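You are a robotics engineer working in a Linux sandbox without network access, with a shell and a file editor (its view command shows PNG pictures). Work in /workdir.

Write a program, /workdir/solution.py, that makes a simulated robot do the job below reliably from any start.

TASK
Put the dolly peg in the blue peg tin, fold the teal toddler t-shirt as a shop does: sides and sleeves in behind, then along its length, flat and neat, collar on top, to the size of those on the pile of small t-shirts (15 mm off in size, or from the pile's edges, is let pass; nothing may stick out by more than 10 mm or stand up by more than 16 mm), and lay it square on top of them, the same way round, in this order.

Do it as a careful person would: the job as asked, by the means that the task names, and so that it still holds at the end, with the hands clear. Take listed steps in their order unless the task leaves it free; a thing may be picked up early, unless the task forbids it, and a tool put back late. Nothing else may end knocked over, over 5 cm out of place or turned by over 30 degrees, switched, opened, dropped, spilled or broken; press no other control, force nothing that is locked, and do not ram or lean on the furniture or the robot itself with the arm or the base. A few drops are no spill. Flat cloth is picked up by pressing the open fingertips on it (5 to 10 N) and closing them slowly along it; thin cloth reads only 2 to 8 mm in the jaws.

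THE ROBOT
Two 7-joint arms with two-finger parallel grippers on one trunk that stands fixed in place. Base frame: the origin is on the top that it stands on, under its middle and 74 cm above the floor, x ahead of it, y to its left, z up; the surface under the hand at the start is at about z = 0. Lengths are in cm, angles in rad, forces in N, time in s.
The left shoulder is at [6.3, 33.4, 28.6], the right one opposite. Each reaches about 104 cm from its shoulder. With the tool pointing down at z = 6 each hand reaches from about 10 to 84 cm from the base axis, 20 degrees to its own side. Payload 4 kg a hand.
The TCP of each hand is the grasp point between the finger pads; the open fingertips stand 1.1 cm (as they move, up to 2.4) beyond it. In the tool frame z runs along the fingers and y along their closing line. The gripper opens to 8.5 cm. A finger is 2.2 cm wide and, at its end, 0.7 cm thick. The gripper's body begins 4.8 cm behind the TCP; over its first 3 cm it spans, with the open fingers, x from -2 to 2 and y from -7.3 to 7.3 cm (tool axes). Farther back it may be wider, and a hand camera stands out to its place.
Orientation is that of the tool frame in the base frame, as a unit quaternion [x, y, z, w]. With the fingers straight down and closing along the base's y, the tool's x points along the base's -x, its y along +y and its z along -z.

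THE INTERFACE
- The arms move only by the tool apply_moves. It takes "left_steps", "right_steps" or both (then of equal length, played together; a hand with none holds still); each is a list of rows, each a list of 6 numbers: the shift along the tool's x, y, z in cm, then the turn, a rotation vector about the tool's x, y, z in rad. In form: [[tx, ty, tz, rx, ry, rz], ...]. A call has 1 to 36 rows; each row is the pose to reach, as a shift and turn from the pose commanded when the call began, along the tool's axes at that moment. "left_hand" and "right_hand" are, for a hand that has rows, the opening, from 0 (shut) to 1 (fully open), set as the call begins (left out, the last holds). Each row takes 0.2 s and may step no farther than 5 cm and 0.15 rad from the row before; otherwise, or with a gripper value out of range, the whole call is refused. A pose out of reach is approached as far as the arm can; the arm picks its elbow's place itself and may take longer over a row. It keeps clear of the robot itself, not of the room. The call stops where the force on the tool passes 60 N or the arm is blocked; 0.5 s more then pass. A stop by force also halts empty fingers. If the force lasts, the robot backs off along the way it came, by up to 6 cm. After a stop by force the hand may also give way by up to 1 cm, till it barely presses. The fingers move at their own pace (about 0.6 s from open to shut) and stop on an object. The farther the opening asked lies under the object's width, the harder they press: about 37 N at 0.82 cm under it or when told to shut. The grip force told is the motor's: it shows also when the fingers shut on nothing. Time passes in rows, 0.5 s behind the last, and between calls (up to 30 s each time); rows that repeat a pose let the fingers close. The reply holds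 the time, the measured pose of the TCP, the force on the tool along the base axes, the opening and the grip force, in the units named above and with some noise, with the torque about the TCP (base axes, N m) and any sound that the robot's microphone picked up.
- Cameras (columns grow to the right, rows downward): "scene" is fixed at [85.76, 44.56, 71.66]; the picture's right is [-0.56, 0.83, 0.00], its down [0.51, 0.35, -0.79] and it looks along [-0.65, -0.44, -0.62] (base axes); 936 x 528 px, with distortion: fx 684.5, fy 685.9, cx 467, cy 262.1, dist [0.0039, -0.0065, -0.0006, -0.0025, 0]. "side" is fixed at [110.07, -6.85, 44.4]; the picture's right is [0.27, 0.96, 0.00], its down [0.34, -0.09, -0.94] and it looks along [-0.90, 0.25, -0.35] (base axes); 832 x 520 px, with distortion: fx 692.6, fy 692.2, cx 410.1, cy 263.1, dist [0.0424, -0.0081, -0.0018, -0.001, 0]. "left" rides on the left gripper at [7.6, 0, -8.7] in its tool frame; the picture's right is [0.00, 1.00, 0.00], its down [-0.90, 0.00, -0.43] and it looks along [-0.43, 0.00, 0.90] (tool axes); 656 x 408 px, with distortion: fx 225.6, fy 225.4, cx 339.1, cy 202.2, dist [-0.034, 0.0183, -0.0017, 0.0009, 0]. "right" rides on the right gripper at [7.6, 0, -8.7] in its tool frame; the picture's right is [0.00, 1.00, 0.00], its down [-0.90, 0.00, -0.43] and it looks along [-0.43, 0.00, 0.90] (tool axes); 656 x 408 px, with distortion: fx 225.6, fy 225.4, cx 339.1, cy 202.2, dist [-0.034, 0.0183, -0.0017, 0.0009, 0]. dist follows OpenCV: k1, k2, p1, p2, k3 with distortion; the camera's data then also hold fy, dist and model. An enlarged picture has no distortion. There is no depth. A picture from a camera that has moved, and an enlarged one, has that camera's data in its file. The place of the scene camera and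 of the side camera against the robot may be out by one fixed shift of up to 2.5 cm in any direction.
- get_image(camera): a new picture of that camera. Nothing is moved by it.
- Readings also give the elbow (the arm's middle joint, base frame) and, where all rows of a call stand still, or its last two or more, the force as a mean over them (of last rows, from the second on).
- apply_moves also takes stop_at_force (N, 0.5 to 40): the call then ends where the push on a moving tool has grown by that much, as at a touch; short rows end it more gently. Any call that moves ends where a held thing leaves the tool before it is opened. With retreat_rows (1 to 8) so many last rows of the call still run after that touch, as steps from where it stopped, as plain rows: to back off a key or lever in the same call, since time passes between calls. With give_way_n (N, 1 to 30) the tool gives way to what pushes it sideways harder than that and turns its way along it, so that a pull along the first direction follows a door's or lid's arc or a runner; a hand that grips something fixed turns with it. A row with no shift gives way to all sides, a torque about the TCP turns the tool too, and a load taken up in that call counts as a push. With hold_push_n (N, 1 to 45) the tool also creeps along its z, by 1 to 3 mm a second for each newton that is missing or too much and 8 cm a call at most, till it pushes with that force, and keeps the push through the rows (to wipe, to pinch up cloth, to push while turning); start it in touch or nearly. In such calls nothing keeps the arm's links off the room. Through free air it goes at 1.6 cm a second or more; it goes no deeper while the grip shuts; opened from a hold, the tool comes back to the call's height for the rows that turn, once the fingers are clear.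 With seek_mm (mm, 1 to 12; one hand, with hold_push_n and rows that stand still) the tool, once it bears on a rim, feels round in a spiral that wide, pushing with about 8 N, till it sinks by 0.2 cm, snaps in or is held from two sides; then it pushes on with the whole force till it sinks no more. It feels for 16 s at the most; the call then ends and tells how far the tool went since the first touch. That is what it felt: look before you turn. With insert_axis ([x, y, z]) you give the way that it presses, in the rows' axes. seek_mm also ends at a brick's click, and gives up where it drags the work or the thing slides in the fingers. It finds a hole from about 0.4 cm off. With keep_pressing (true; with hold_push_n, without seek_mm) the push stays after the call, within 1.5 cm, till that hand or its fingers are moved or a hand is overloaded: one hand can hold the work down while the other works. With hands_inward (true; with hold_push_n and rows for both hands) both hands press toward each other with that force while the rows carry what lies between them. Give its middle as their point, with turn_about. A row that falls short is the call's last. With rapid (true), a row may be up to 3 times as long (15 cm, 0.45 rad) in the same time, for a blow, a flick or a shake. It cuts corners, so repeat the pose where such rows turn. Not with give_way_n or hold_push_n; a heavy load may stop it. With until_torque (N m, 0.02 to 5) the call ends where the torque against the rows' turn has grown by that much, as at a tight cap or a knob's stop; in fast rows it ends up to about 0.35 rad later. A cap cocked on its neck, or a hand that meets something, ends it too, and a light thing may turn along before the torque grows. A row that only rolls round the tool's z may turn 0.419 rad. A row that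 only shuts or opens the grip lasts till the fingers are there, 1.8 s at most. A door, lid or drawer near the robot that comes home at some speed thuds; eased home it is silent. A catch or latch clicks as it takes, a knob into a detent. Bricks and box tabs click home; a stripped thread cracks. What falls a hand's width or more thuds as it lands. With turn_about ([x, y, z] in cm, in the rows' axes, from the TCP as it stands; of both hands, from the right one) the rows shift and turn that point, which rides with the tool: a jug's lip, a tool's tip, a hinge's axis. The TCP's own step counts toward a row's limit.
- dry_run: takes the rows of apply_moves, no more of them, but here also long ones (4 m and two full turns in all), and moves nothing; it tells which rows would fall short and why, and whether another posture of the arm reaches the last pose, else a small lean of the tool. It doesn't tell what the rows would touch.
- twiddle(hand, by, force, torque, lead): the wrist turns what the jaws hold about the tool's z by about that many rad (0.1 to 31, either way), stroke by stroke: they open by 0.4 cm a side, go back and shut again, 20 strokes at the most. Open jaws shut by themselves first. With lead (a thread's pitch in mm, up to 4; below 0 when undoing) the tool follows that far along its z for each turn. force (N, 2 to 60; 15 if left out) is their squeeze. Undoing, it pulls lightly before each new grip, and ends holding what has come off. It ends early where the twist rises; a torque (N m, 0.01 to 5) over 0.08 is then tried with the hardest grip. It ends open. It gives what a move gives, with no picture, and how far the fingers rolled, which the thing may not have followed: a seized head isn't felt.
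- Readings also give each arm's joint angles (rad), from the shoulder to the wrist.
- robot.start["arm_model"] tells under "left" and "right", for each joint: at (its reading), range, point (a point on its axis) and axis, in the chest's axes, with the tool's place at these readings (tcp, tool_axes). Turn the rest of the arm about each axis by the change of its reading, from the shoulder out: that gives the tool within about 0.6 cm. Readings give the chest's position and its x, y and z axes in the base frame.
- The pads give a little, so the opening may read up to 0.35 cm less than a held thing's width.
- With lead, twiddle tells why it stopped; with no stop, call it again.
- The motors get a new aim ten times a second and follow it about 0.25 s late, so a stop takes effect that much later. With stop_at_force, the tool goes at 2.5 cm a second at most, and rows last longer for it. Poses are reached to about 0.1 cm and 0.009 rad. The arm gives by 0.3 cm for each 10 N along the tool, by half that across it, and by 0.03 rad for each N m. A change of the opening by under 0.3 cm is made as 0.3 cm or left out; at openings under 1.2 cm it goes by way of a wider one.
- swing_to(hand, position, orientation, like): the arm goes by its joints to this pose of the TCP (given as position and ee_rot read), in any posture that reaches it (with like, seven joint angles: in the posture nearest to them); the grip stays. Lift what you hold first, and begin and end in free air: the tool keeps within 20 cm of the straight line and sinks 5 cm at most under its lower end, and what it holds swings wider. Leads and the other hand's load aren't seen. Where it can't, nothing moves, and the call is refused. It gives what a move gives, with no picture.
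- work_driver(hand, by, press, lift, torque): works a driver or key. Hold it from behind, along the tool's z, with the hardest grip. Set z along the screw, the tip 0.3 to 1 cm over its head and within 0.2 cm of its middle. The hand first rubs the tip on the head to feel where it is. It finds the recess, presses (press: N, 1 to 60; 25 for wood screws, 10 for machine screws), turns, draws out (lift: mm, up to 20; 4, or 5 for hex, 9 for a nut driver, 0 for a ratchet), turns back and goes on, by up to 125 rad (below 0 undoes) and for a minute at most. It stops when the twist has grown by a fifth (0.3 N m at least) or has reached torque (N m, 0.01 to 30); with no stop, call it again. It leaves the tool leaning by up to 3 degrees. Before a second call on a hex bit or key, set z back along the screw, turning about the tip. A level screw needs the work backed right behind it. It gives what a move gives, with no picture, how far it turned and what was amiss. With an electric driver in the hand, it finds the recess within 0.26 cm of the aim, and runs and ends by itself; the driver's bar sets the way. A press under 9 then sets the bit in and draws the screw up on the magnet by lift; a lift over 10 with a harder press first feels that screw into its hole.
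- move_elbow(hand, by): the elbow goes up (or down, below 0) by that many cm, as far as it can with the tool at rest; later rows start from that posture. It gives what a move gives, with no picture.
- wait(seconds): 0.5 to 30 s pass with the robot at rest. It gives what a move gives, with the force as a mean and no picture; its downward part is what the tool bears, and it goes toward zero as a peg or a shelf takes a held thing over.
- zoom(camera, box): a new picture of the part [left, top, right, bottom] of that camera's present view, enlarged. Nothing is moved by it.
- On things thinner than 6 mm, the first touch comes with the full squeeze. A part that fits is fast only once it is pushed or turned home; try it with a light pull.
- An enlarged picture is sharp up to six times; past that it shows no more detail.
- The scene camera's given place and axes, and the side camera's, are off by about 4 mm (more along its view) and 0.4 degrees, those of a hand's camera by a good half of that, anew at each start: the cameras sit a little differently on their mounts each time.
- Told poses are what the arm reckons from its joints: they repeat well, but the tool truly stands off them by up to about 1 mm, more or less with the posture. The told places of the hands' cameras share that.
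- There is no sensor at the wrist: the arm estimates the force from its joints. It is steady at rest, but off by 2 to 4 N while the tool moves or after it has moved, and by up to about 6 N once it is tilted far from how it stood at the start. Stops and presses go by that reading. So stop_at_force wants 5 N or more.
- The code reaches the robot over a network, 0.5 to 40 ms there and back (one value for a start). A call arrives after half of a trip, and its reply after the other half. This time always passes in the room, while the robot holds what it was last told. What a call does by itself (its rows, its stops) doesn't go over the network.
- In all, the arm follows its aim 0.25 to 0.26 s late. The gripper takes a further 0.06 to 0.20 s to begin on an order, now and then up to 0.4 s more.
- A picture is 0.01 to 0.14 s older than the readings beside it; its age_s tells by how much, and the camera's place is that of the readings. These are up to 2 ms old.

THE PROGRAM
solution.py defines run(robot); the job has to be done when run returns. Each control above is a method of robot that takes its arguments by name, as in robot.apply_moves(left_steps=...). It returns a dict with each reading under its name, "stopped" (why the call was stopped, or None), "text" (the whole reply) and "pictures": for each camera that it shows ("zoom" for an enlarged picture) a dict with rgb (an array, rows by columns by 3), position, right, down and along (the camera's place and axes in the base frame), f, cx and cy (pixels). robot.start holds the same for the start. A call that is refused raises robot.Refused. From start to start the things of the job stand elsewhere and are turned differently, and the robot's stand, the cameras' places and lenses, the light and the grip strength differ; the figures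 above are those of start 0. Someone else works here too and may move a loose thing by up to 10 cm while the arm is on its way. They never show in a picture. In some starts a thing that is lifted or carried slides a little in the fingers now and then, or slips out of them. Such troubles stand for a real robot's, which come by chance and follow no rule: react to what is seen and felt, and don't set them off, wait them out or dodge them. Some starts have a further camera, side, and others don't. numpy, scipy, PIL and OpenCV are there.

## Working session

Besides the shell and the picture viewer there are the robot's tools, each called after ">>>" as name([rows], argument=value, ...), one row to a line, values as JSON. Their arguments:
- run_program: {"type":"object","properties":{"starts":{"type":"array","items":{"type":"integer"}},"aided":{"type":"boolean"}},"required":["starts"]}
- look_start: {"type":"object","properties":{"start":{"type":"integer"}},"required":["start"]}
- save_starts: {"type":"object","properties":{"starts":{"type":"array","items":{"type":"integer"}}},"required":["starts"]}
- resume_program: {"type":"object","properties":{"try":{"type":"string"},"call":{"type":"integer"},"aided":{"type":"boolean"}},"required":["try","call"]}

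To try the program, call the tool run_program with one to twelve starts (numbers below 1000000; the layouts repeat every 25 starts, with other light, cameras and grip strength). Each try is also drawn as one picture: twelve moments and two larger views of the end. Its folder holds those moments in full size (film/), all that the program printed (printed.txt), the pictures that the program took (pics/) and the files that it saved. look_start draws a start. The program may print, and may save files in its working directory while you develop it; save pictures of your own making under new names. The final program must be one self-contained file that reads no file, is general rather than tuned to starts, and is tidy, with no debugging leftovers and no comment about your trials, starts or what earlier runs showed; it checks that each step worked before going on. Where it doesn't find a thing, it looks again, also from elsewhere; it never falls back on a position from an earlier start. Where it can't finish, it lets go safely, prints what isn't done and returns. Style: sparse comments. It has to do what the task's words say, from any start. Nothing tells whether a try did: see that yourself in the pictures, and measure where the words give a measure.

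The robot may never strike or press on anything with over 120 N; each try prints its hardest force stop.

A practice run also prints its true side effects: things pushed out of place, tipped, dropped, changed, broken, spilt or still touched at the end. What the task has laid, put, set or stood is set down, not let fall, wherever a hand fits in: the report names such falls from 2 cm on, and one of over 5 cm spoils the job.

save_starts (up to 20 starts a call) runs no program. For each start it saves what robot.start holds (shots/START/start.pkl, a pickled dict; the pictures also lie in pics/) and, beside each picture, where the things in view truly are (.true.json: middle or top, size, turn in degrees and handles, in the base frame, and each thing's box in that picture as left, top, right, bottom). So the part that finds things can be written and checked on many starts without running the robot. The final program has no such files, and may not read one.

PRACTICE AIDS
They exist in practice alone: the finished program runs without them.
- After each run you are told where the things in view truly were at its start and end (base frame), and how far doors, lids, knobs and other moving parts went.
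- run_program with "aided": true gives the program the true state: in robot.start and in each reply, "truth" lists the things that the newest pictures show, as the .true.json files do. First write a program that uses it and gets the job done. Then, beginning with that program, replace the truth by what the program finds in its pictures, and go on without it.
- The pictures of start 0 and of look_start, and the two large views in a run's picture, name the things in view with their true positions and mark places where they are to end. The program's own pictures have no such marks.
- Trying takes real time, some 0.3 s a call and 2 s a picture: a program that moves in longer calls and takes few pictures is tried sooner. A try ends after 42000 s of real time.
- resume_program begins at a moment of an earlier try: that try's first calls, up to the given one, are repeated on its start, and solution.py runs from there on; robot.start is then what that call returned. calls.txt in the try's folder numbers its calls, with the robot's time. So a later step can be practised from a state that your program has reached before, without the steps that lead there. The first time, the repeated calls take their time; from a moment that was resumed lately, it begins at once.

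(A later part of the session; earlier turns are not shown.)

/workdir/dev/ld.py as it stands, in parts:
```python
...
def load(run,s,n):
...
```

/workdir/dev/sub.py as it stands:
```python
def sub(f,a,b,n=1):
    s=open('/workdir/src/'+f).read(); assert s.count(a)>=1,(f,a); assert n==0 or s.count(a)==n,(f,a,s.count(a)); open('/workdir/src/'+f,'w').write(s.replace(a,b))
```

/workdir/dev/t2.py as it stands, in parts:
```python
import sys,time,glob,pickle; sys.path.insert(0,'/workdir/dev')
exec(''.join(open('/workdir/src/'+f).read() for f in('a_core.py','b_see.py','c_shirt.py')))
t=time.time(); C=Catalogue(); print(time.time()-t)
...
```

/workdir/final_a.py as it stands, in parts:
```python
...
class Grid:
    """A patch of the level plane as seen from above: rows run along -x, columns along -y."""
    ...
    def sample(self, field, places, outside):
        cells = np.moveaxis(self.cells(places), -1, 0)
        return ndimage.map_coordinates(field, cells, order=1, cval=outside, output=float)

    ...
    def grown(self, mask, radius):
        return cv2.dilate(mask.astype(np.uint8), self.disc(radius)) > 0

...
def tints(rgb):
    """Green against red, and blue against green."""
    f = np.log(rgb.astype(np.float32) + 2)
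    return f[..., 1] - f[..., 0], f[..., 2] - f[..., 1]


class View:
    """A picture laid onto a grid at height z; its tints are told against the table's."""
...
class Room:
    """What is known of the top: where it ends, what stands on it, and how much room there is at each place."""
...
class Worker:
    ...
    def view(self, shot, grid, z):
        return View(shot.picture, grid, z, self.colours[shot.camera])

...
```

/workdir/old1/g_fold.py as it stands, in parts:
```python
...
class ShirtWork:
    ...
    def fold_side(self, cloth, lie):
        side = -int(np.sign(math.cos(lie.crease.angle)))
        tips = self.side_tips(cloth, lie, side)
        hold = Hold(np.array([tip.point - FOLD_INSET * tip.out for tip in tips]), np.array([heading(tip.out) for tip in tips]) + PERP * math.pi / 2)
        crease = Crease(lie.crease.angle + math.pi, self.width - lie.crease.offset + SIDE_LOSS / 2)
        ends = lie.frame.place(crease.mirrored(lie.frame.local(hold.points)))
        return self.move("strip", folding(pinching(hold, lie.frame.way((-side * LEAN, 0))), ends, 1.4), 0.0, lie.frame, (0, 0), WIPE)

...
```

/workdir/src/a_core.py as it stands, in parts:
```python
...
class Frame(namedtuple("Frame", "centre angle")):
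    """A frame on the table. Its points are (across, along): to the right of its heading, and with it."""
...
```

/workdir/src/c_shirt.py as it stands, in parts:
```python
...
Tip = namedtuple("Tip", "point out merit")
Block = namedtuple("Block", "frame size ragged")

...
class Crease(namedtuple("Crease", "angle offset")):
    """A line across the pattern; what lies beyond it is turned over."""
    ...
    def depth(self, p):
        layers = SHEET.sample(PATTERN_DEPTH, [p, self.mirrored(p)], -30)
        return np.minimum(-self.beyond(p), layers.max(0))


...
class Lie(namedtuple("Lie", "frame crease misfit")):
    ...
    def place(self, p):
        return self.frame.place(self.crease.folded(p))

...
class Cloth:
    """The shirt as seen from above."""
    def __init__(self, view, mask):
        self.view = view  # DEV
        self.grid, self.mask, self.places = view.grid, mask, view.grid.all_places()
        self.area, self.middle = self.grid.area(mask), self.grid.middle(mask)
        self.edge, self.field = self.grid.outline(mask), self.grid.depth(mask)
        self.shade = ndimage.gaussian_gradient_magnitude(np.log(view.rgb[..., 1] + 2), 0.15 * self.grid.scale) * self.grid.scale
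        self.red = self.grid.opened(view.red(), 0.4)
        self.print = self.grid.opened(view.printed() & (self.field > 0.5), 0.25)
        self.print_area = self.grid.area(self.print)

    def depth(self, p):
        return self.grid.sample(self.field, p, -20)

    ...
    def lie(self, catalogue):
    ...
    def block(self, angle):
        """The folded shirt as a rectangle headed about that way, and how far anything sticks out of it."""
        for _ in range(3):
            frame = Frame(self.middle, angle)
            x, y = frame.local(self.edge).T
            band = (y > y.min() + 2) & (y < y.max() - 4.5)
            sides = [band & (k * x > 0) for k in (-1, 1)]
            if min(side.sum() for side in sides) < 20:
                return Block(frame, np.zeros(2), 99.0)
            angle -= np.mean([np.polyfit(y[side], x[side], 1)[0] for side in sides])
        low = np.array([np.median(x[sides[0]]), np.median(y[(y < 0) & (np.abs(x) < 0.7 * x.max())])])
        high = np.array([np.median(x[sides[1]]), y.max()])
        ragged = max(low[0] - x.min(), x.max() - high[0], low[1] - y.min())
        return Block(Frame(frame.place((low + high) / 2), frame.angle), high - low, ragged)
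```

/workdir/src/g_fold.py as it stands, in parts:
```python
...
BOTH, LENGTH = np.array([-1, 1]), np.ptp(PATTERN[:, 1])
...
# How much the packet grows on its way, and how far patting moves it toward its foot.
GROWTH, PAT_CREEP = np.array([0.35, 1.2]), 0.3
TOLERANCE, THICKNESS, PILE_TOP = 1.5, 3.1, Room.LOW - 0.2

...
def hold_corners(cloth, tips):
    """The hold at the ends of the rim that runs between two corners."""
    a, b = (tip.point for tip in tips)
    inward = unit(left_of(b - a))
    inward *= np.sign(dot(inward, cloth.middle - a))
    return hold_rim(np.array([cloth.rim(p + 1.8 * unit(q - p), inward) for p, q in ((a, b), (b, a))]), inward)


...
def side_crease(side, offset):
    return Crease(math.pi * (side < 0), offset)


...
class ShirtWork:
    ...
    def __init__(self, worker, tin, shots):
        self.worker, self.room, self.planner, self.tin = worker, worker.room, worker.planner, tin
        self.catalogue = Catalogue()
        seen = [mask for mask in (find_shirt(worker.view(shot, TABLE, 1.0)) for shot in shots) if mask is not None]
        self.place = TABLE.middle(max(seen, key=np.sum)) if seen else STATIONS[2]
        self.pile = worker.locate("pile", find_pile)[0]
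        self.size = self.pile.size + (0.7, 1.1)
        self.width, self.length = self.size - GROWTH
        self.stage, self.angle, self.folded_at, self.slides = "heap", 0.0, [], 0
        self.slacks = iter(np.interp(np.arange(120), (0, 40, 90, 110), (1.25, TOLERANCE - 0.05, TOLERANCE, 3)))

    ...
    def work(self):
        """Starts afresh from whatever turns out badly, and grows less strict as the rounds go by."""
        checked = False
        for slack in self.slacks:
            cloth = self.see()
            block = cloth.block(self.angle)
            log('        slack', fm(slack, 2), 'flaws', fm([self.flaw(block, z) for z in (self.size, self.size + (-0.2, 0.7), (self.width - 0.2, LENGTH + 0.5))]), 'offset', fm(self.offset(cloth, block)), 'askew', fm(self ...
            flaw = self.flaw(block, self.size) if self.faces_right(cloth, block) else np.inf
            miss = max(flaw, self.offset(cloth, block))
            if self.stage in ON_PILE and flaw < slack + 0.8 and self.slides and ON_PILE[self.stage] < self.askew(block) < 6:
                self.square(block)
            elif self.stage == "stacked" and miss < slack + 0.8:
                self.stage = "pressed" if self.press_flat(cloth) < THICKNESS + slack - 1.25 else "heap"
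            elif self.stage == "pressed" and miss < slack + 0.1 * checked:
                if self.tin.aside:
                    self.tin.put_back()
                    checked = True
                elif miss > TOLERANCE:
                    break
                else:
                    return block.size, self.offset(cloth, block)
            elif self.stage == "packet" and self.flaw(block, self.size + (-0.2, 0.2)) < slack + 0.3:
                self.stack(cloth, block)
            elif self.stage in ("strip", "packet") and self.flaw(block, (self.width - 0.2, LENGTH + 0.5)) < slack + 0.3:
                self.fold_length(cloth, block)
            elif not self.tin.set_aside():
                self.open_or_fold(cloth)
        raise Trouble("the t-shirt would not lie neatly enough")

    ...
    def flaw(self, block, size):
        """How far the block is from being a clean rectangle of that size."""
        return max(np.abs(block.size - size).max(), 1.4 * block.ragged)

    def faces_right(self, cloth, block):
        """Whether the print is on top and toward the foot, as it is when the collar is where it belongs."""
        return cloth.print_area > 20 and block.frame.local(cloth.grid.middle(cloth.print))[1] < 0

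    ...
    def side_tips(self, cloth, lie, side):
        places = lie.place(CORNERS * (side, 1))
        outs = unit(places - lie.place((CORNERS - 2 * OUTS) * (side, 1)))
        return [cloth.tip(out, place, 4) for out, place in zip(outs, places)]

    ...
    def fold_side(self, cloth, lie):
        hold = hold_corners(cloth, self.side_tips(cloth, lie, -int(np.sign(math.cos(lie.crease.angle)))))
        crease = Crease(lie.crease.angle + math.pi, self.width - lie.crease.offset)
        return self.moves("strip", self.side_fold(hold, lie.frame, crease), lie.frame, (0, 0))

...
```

View /workdir/v/s.jpg

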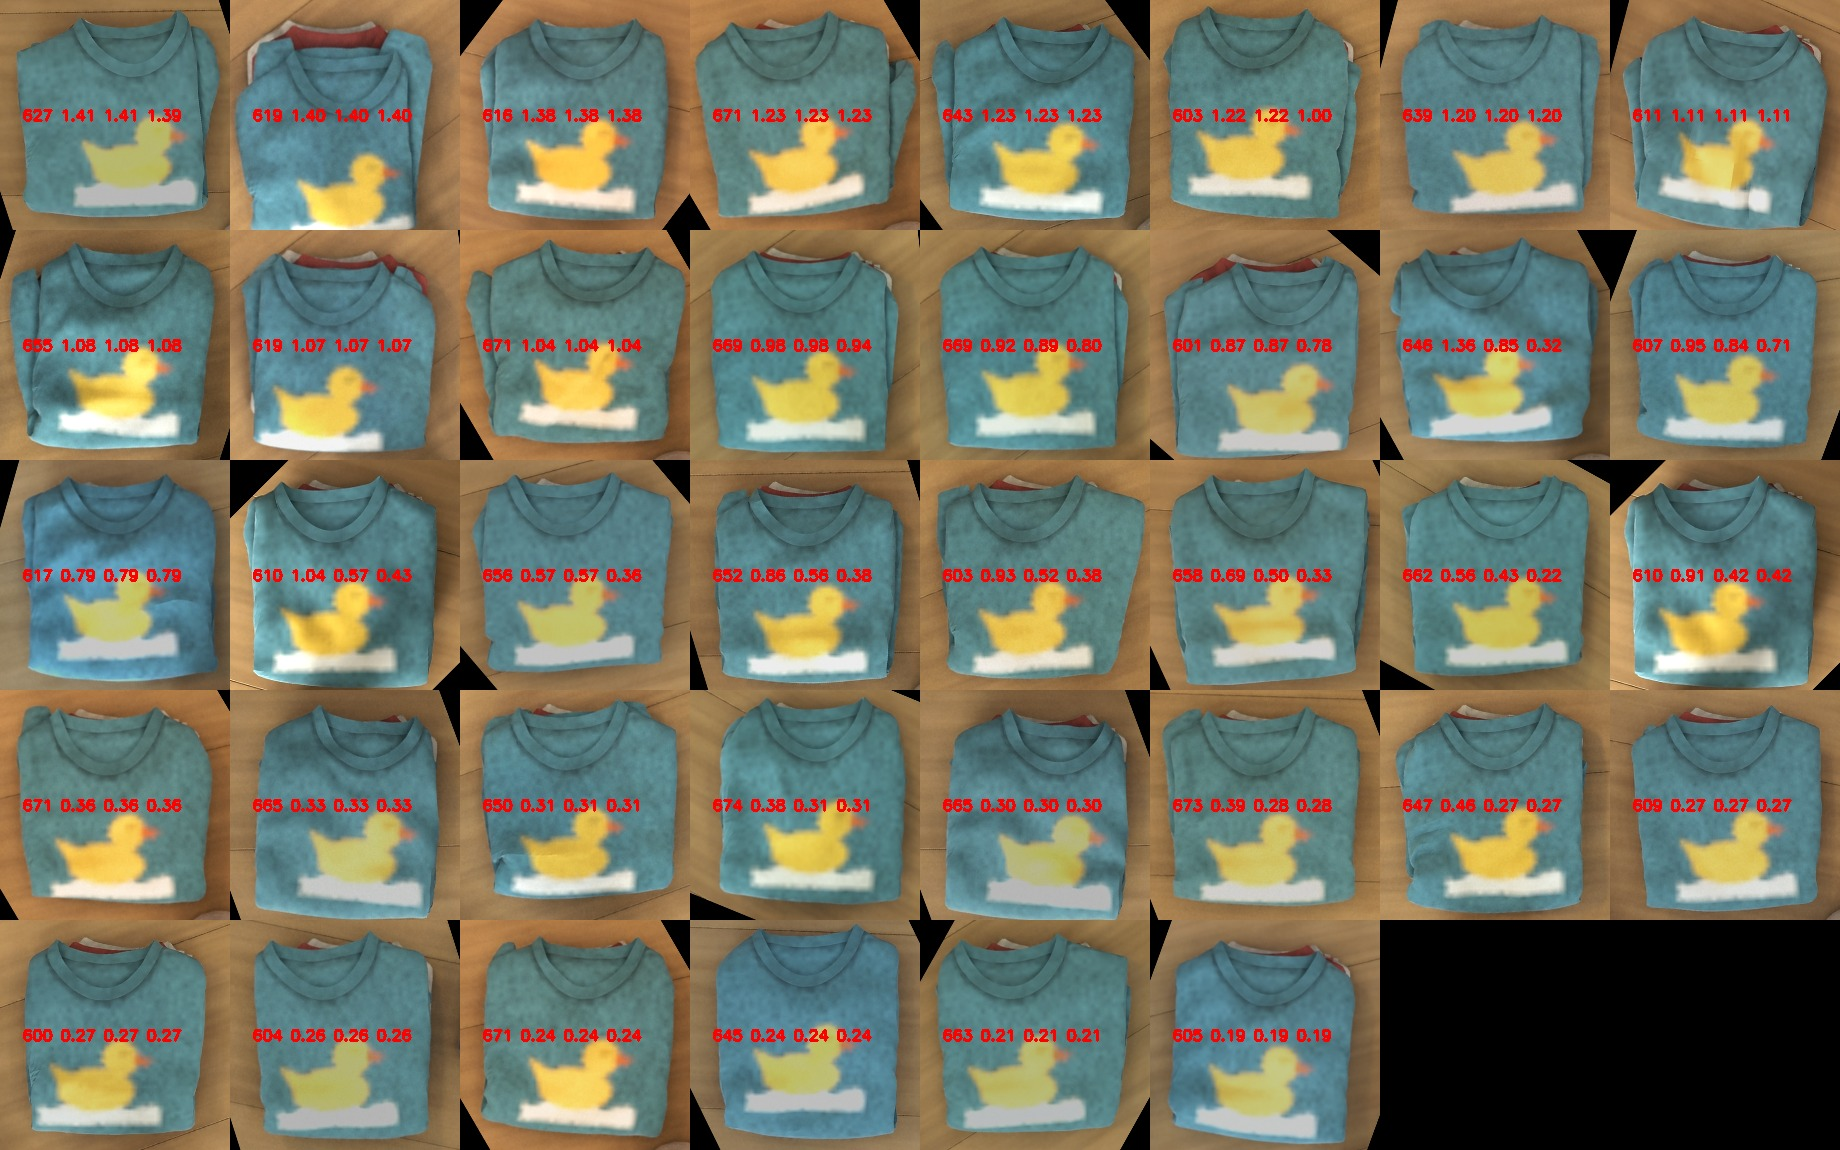

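```bash
cd /workdir; rm -rf old9; cp -r src old9; python3 - <<'E'
exec(open('dev/sub.py').read())
sub('c_shirt.py','Block = namedtuple("Block", "frame size ragged")','Block = namedtuple("Block", "frame size widest ragged")')
sub('c_shirt.py','''        self.shade = ndimage.gaussian_gradient_magnitude(np.log(view.rgb[..., 1] + 2), 0.15 * self.grid.scale) * self.grid.scale
''','''        self.light = np.log(view.rgb[..., 1] + 2)
        self.shade = ndimage.gaussian_gradient_magnitude(self.light, 0.15 * self.grid.scale) * self.grid.scale
        self.plain = (self.field > 0.4) & ~self.grid.grown((self.field > 0.4) & (view.light > 0.6) & (view.u < 0.34), 0.4)
''')
sub('c_shirt.py','return Block(frame, np.zeros(2), 99.0)','return Block(frame, np.zeros(2), 99.0, 99.0)')
sub('c_shirt.py','''        return Block(Frame(frame.place((low + high) / 2), frame.angle), high - low, ragged)
''','''        return Block(Frame(frame.place((low + high) / 2), frame.angle), high - low, np.ptp(x), ragged)

    def ledge(self, block):
        """How far a lower layer sticks out at the block's sides, going by the shadow line along the top one."""
        across, length = np.meshgrid(np.arange(-12, 12, 0.1), np.arange(4, max(7, block.size[1] - 3), 0.1) - block.size[1] / 2)
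        places = block.frame.place(np.dstack([across, length]))
        slope = ndimage.gaussian_filter1d(self.grid.sample(self.light, places, 0), 1.2, order=1) * 10
        slope *= (self.grid.sample(self.plain, places, 0) > 0.5) & (np.abs(across) > 6)
        lines = [np.mean([ndimage.shift(slope, (j, j * slant), order=1) for j in range(-15, 16, 3)], 0)
                 for slant in np.linspace(-0.15, 0.15, 5)]
        return self.depth(places[np.abs(lines).max(0) > 0.6]).max(initial=0) - 0.25
''')
sub('g_fold.py','''GROWTH, PAT_CREEP = np.array([0.35, 1.2]), 0.3
''','''GROWTH, PAT_CREEP = np.array([0.9, 1.2]), 0.3
# The side creases draw together toward the hem, so that the lower half stays hidden under the chest.
TAPER = 0.022
''')
sub('g_fold.py','return Crease(math.pi * (side < 0), offset)','return Crease(math.pi * (side < 0) - side * TAPER, offset)')
sub('g_fold.py','''        hold = hold_corners(cloth, self.side_tips(cloth, lie, -int(np.sign(math.cos(lie.crease.angle)))))
        crease = Crease(lie.crease.angle + math.pi, self.width - lie.crease.offset)
''','''        side = -int(np.sign(math.cos(lie.crease.angle)))
        hold = hold_corners(cloth, self.side_tips(cloth, lie, side))
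        crease = Crease(lie.crease.angle + math.pi - 2 * side * TAPER, self.width - lie.crease.offset)
''')
sub('g_fold.py','(0, 40, 90, 110), (1.25, TOLERANCE - 0.05, TOLERANCE, 3)','(0, 40, 85, 110), (STRICT, STRICT + 0.05, TOLERANCE, 3)')
sub('g_fold.py','TOLERANCE, THICKNESS, PILE_TOP = 1.5, 3.1, Room.LOW - 0.2','STRICT, TOLERANCE, THICKNESS, PILE_TOP = 1.2, 1.5, 3.1, Room.LOW - 0.2')
sub('g_fold.py','THICKNESS + slack - 1.25','THICKNESS + slack - STRICT')
sub('g_fold.py','''            flaw = self.flaw(block, self.size) if self.faces_right(cloth, block) else np.inf
''','''            flaw = max(self.flaw(block, self.size), STRICT * cloth.ledge(block)) if self.faces_right(cloth, block) else np.inf
''')
sub('g_fold.py','self.flaw(block, self.size + (-0.2, 0.2)) < slack + 0.3','self.flaw(block, self.size + (-0.3, 0.2)) < slack + 0.35')
sub('g_fold.py','self.flaw(block, (self.width - 0.2, LENGTH + 0.5)) < slack + 0.3','self.flaw(block, (self.width + 0.1, LENGTH + 0.5)) < slack + 0.45')
sub('g_fold.py','return max(np.abs(block.size - size).max(), 1.4 * block.ragged)','return max(np.abs(block.size - size).max(), block.widest - size[0], 1.4 * block.ragged)')
E
cat > dev/ledge.py <<'E'
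import pickle,glob,re,sys
exec(''.join(open(f).read() for f in sorted(glob.glob('/workdir/src/[a-y]_*.py'))))
for d in sorted(sum([glob.glob(f'/workdir/runs/{r}_start*') for r in sys.argv[1].split(',')],[])):
    out=[]
    for f in sorted(glob.glob(d+'/top*_stacked.jpg')+glob.glob(d+'/top*_pressed.jpg'),key=lambda f:int(re.search(r'top(\d+)',f).group(1))):
        n=int(re.search(r'top(\d+)',f).group(1))
        v=pickle.load(open(f'{d}/view{n}.pkl','rb')); g=Grid((0,0),1,v['scale']); g.corner,g.shape=v['corner'],v['shape']
        m=np.unpackbits(v['mask'])[:np.prod(g.shape)].reshape(g.shape)>0
        w=View.__new__(View); w.grid=g; w.rgb=v['rgb'][...,::-1].astype(np.float32); w.seen=w.rgb.sum(-1)>0; t=v['colour']
        soft=cv2.GaussianBlur(w.rgb,(0,0),1.0); a,b=tints(soft); w.u,w.v,w.light=a-t[0],b-t[1],soft[...,1]/t[2]
        c=Cloth(w,m); bl=c.block(v['angle']); out.append(f"{v['stage'][0]}{c.ledge(bl):.1f}/{bl.widest:.1f}")
    if out: print(d[-3:],' '.join(out))
E
python3 dev/ledge.py 042,044; sed -n 55,95p src/g_fold.py
```

```text
600 s-0.2/17.9 s-0.2/17.9 s-0.2/17.8 p-0.2/18.0 p-0.2/18.0
601 s1.5/19.5 s1.7/19.4 s1.7/19.5 p1.7/19.3 p1.6/19.3
603 s0.9/20.1 s0.9/20.3 s0.9/20.6 s0.9/20.6 s0.9/20.6 p0.8/20.6 s1.8/19.5 s1.7/19.6 p1.5/19.6 p1.4/19.6
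604 s-0.2/17.9 s-0.2/17.5 s-0.2/17.5 p-0.2/17.6 p-0.2/17.6
605 s-0.2/18.3 s-0.2/18.1 s-0.2/18.1 s-0.2/18.0 s-0.2/17.9 p-0.2/17.9
607 s1.1/18.7 s1.1/18.6 p1.1/18.8 p1.1/18.7
609 s-0.2/18.8 s-0.2/18.8 s-0.2/18.7 s-0.2/18.8 s-0.2/18.7 p-0.2/18.8
610 s0.9/18.7 s1.2/19.0 s1.2/19.0 p0.7/19.1 s0.9/19.1 s1.0/19.1 p0.8/19.2 p0.8/19.2
611 s-0.2/19.9 s1.2/20.1 s1.3/20.2 s1.5/20.2 s1.6/20.3 p1.5/20.3 p1.5/20.3
616 s1.1/18.4 s1.4/18.6 s1.4/18.7 p1.4/18.7 p1.3/18.7
617 s1.0/19.3 s1.0/19.1 s1.0/19.2 s1.1/19.2 s1.2/19.2 p1.1/19.3 p1.2/19.3
619 s1.6/19.1 s1.9/19.2 s2.0/19.3 s2.1/19.2 s2.1/19.3 p2.2/19.3 s1.1/19.0 s1.5/19.2 p1.5/19.2
627 s1.8/20.0 p2.0/20.1
639 s1.2/19.1 s1.7/19.5 s1.9/19.6 p1.7/19.7 p1.8/19.7
643 s0.6/18.8 s1.7/19.7 s2.1/20.0 s2.2/20.3 p2.1/20.1
645 s-0.2/18.3 s-0.2/18.2 s-0.2/18.2 s-0.2/18.2 s-0.2/18.3 s-0.2/18.4 s-0.2/18.4 p-0.2/18.3 p-0.2/18.2
646 s0.9/20.5 s0.8/20.6 p0.9/20.7
647 s0.6/18.6 s0.5/18.8 p-0.2/18.8
    def __init__(self, worker, tin, shots):
        self.worker, self.room, self.planner, self.tin = worker, worker.room, worker.planner, tin
        self.catalogue = Catalogue()
        seen = [mask for mask in (find_shirt(worker.view(shot, TABLE, 1.0)) for shot in shots) if mask is not None]
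        self.place = TABLE.middle(max(seen, key=np.sum)) if seen else STATIONS[2]
        self.pile = worker.locate("pile", find_pile)[0]
        self.size = self.pile.size + (0.7, 1.1)
        self.width, self.length = self.size - GROWTH
        self.stage, self.angle, self.folded_at, self.slides = "heap", 0.0, [], 0
        self.slacks = iter(np.interp(np.arange(120), (0, 40, 85, 110), (STRICT, STRICT + 0.05, TOLERANCE, 3)))

    def run(self):
        """Gives the folded size and its distance from the pile's edges. A few setbacks don't end the work."""
        for _ in range(3):
            with contextlib.suppress(Trouble, self.worker.bot.robot.Refused):
                return self.work()
            self.worker.withdraw()
        return self.work()

    def work(self):
        """Starts afresh from whatever turns out badly, and grows less strict as the rounds go by."""
        checked = False
        for slack in self.slacks:
            cloth = self.see()
            block = cloth.block(self.angle)
            log('        slack', fm(slack, 2), 'flaws', fm([self.flaw(block, z) for z in (self.size, self.size + (-0.2, 0.7), (self.width - 0.2, LENGTH + 0.5))]), 'offset', fm(self.offset(cloth, block)), 'askew', fm(self.askew(block)))  # DEV
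            flaw = max(self.flaw(block, self.size), STRICT * cloth.ledge(block)) if self.faces_right(cloth, block) else np.inf
            miss = max(flaw, self.offset(cloth, block))
            if self.stage in ON_PILE and flaw < slack + 0.8 and self.slides and ON_PILE[self.stage] < self.askew(block) < 6:
                self.square(block)
            elif self.stage == "stacked" and miss < slack + 0.8:
                self.stage = "pressed" if self.press_flat(cloth) < THICKNESS + slack - STRICT else "heap"
            elif self.stage == "pressed" and miss < slack + 0.1 * checked:
                if self.tin.aside:
                    self.tin.put_back()
                    checked = True
                elif miss > TOLERANCE:
                    break
                else:
                    return block.size, self.offset(cloth, block)
            elif self.stage == "packet" and self.flaw(block, self.size + (-0.3, 0.2)) < slack + 0.35:
```

```bash
cd /workdir; ls; ls src dev; wc -l src/*.py solution.py; diff -r old9 src | head -200
```

```text
cache
dev
final_a.py
old
old1
old2
old3
old4
old5
old6
old7
old8
old9
pics
q.txt
runs
shots
solution.py
src
start0
v
dev:
base.py
bias.py
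cal.py
crop.py
dbg.py
e1.py
e2.py
e3.py
e4.py
e5.py
fin.py
final.py
flop.py
geo.py
hem.py
judge.py
kin.py
kk.py
ks.py
last.py
lay.py
ld.py
ledge.py
lf.py
m2.py
maps.py
mid.py
mk.sh
mock.py
mockall.sh
mont.py
mv.py
peek.py
peek2.py
peekdata.py
pick.py
pilemv.py
prof.py
rel.py
rooms.pkl
rooms.py
seq.sh
sheet.py
sheet2.py
sl.py
sp.py
stat.py
stereo.py
stk.py
story.py
sub.py
sv.py
swv.py
t1.py
t2.py
tinchk.py
tinstat.py
tops.py
tuck.py

src:
a_core.py
b_see.py
c_shirt.py
d_plan.py
e10.py
e8.py
e9.py
e_work.py
f_peg.py
g_fold.py
h_run.py
mk.sh
v1.txt
v2.txt
v3.txt
x1.txt
x2.txt
x3.txt
x4.txt
x5.txt
x6.txt
z_dbg.py
   274 src/a_core.py
   273 src/b_see.py
   166 src/c_shirt.py
   233 src/d_plan.py
    50 src/e10.py
    27 src/e8.py
    88 src/e9.py
   189 src/e_work.py
   191 src/f_peg.py
   381 src/g_fold.py
    20 src/h_run.py
    28 src/z_dbg.py
  1690 solution.py
  3610 total
diff -r old9/c_shirt.py src/c_shirt.py
10c10
< Block = namedtuple("Block", "frame size ragged")
---
> Block = namedtuple("Block", "frame size widest ragged")
88c88,90
<         self.shade = ndimage.gaussian_gradient_magnitude(np.log(view.rgb[..., 1] + 2), 0.15 * self.grid.scale) * self.grid.scale
---
>         self.light = np.log(view.rgb[..., 1] + 2)
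>         self.shade = ndimage.gaussian_gradient_magnitude(self.light, 0.15 * self.grid.scale) * self.grid.scale
>         self.plain = (self.field > 0.4) & ~self.grid.grown((self.field > 0.4) & (view.light > 0.6) & (view.u < 0.34), 0.4)
149c151
<                 return Block(frame, np.zeros(2), 99.0)
---
>                 return Block(frame, np.zeros(2), 99.0, 99.0)
154c156,166
<         return Block(Frame(frame.place((low + high) / 2), frame.angle), high - low, ragged)
---
>         return Block(Frame(frame.place((low + high) / 2), frame.angle), high - low, np.ptp(x), ragged)
> 
>     def ledge(self, block):
>         """How far a lower layer sticks out at the block's sides, going by the shadow line along the top one."""
>         across, length = np.meshgrid(np.arange(-12, 12, 0.1), np.arange(4, max(7, block.size[1] - 3), 0.1) - block.size[1] / 2)
>         places = block.frame.place(np.dstack([across, length]))
>         slope = ndimage.gaussian_filter1d(self.grid.sample(self.light, places, 0), 1.2, order=1) * 10
>         slope *= (self.grid.sample(self.plain, places, 0) > 0.5) & (np.abs(across) > 6)
>         lines = [np.mean([ndimage.shift(slope, (j, j * slant), order=1) for j in range(-15, 16, 3)], 0)
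>                  for slant in np.linspace(-0.15, 0.15, 5)]
>         return self.depth(places[np.abs(lines).max(0) > 0.6]).max(initial=0) - 0.25
diff -r old9/g_fold.py src/g_fold.py
16,17c16,19
< GROWTH, PAT_CREEP = np.array([0.35, 1.2]), 0.3
< TOLERANCE, THICKNESS, PILE_TOP = 1.5, 3.1, Room.LOW - 0.2
---
> GROWTH, PAT_CREEP = np.array([0.9, 1.2]), 0.3
> # The side creases draw together toward the hem, so that the lower half stays hidden under the chest.
> TAPER = 0.022
> STRICT, TOLERANCE, THICKNESS, PILE_TOP = 1.2, 1.5, 3.1, Room.LOW - 0.2
42c44
<     return Crease(math.pi * (side < 0), offset)
---
>     return Crease(math.pi * (side < 0) - side * TAPER, offset)
62c64
<         self.slacks = iter(np.interp(np.arange(120), (0, 40, 90, 110), (1.25, TOLERANCE - 0.05, TOLERANCE, 3)))
---
>         self.slacks = iter(np.interp(np.arange(120), (0, 40, 85, 110), (STRICT, STRICT + 0.05, TOLERANCE, 3)))
79c81
<             flaw = self.flaw(block, self.size) if self.faces_right(cloth, block) else np.inf
---
>             flaw = max(self.flaw(block, self.size), STRICT * cloth.ledge(block)) if self.faces_right(cloth, block) else np.inf
84c86
<                 self.stage = "pressed" if self.press_flat(cloth) < THICKNESS + slack - 1.25 else "heap"
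---
>                 self.stage = "pressed" if self.press_flat(cloth) < THICKNESS + slack - STRICT else "heap"
93c95
<             elif self.stage == "packet" and self.flaw(block, self.size + (-0.2, 0.2)) < slack + 0.3:
---
>             elif self.stage == "packet" and self.flaw(block, self.size + (-0.3, 0.2)) < slack + 0.35:
95c97
<             elif self.stage in ("strip", "packet") and self.flaw(block, (self.width - 0.2, LENGTH + 0.5)) < slack + 0.3:
---
>             elif self.stage in ("strip", "packet") and self.flaw(block, (self.width + 0.1, LENGTH + 0.5)) < slack + 0.45:
125c127
<         return max(np.abs(block.size - size).max(), 1.4 * block.ragged)
---
>         return max(np.abs(block.size - size).max(), block.widest - size[0], 1.4 * block.ragged)
305,306c307,309
<         hold = hold_corners(cloth, self.side_tips(cloth, lie, -int(np.sign(math.cos(lie.crease.angle)))))
<         crease = Crease(lie.crease.angle + math.pi, self.width - lie.crease.offset)
---
>         side = -int(np.sign(math.cos(lie.crease.angle)))
>         hold = hold_corners(cloth, self.side_tips(cloth, lie, side))
>         crease = Crease(lie.crease.angle + math.pi - 2 * side * TAPER, self.width - lie.crease.offset)
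```

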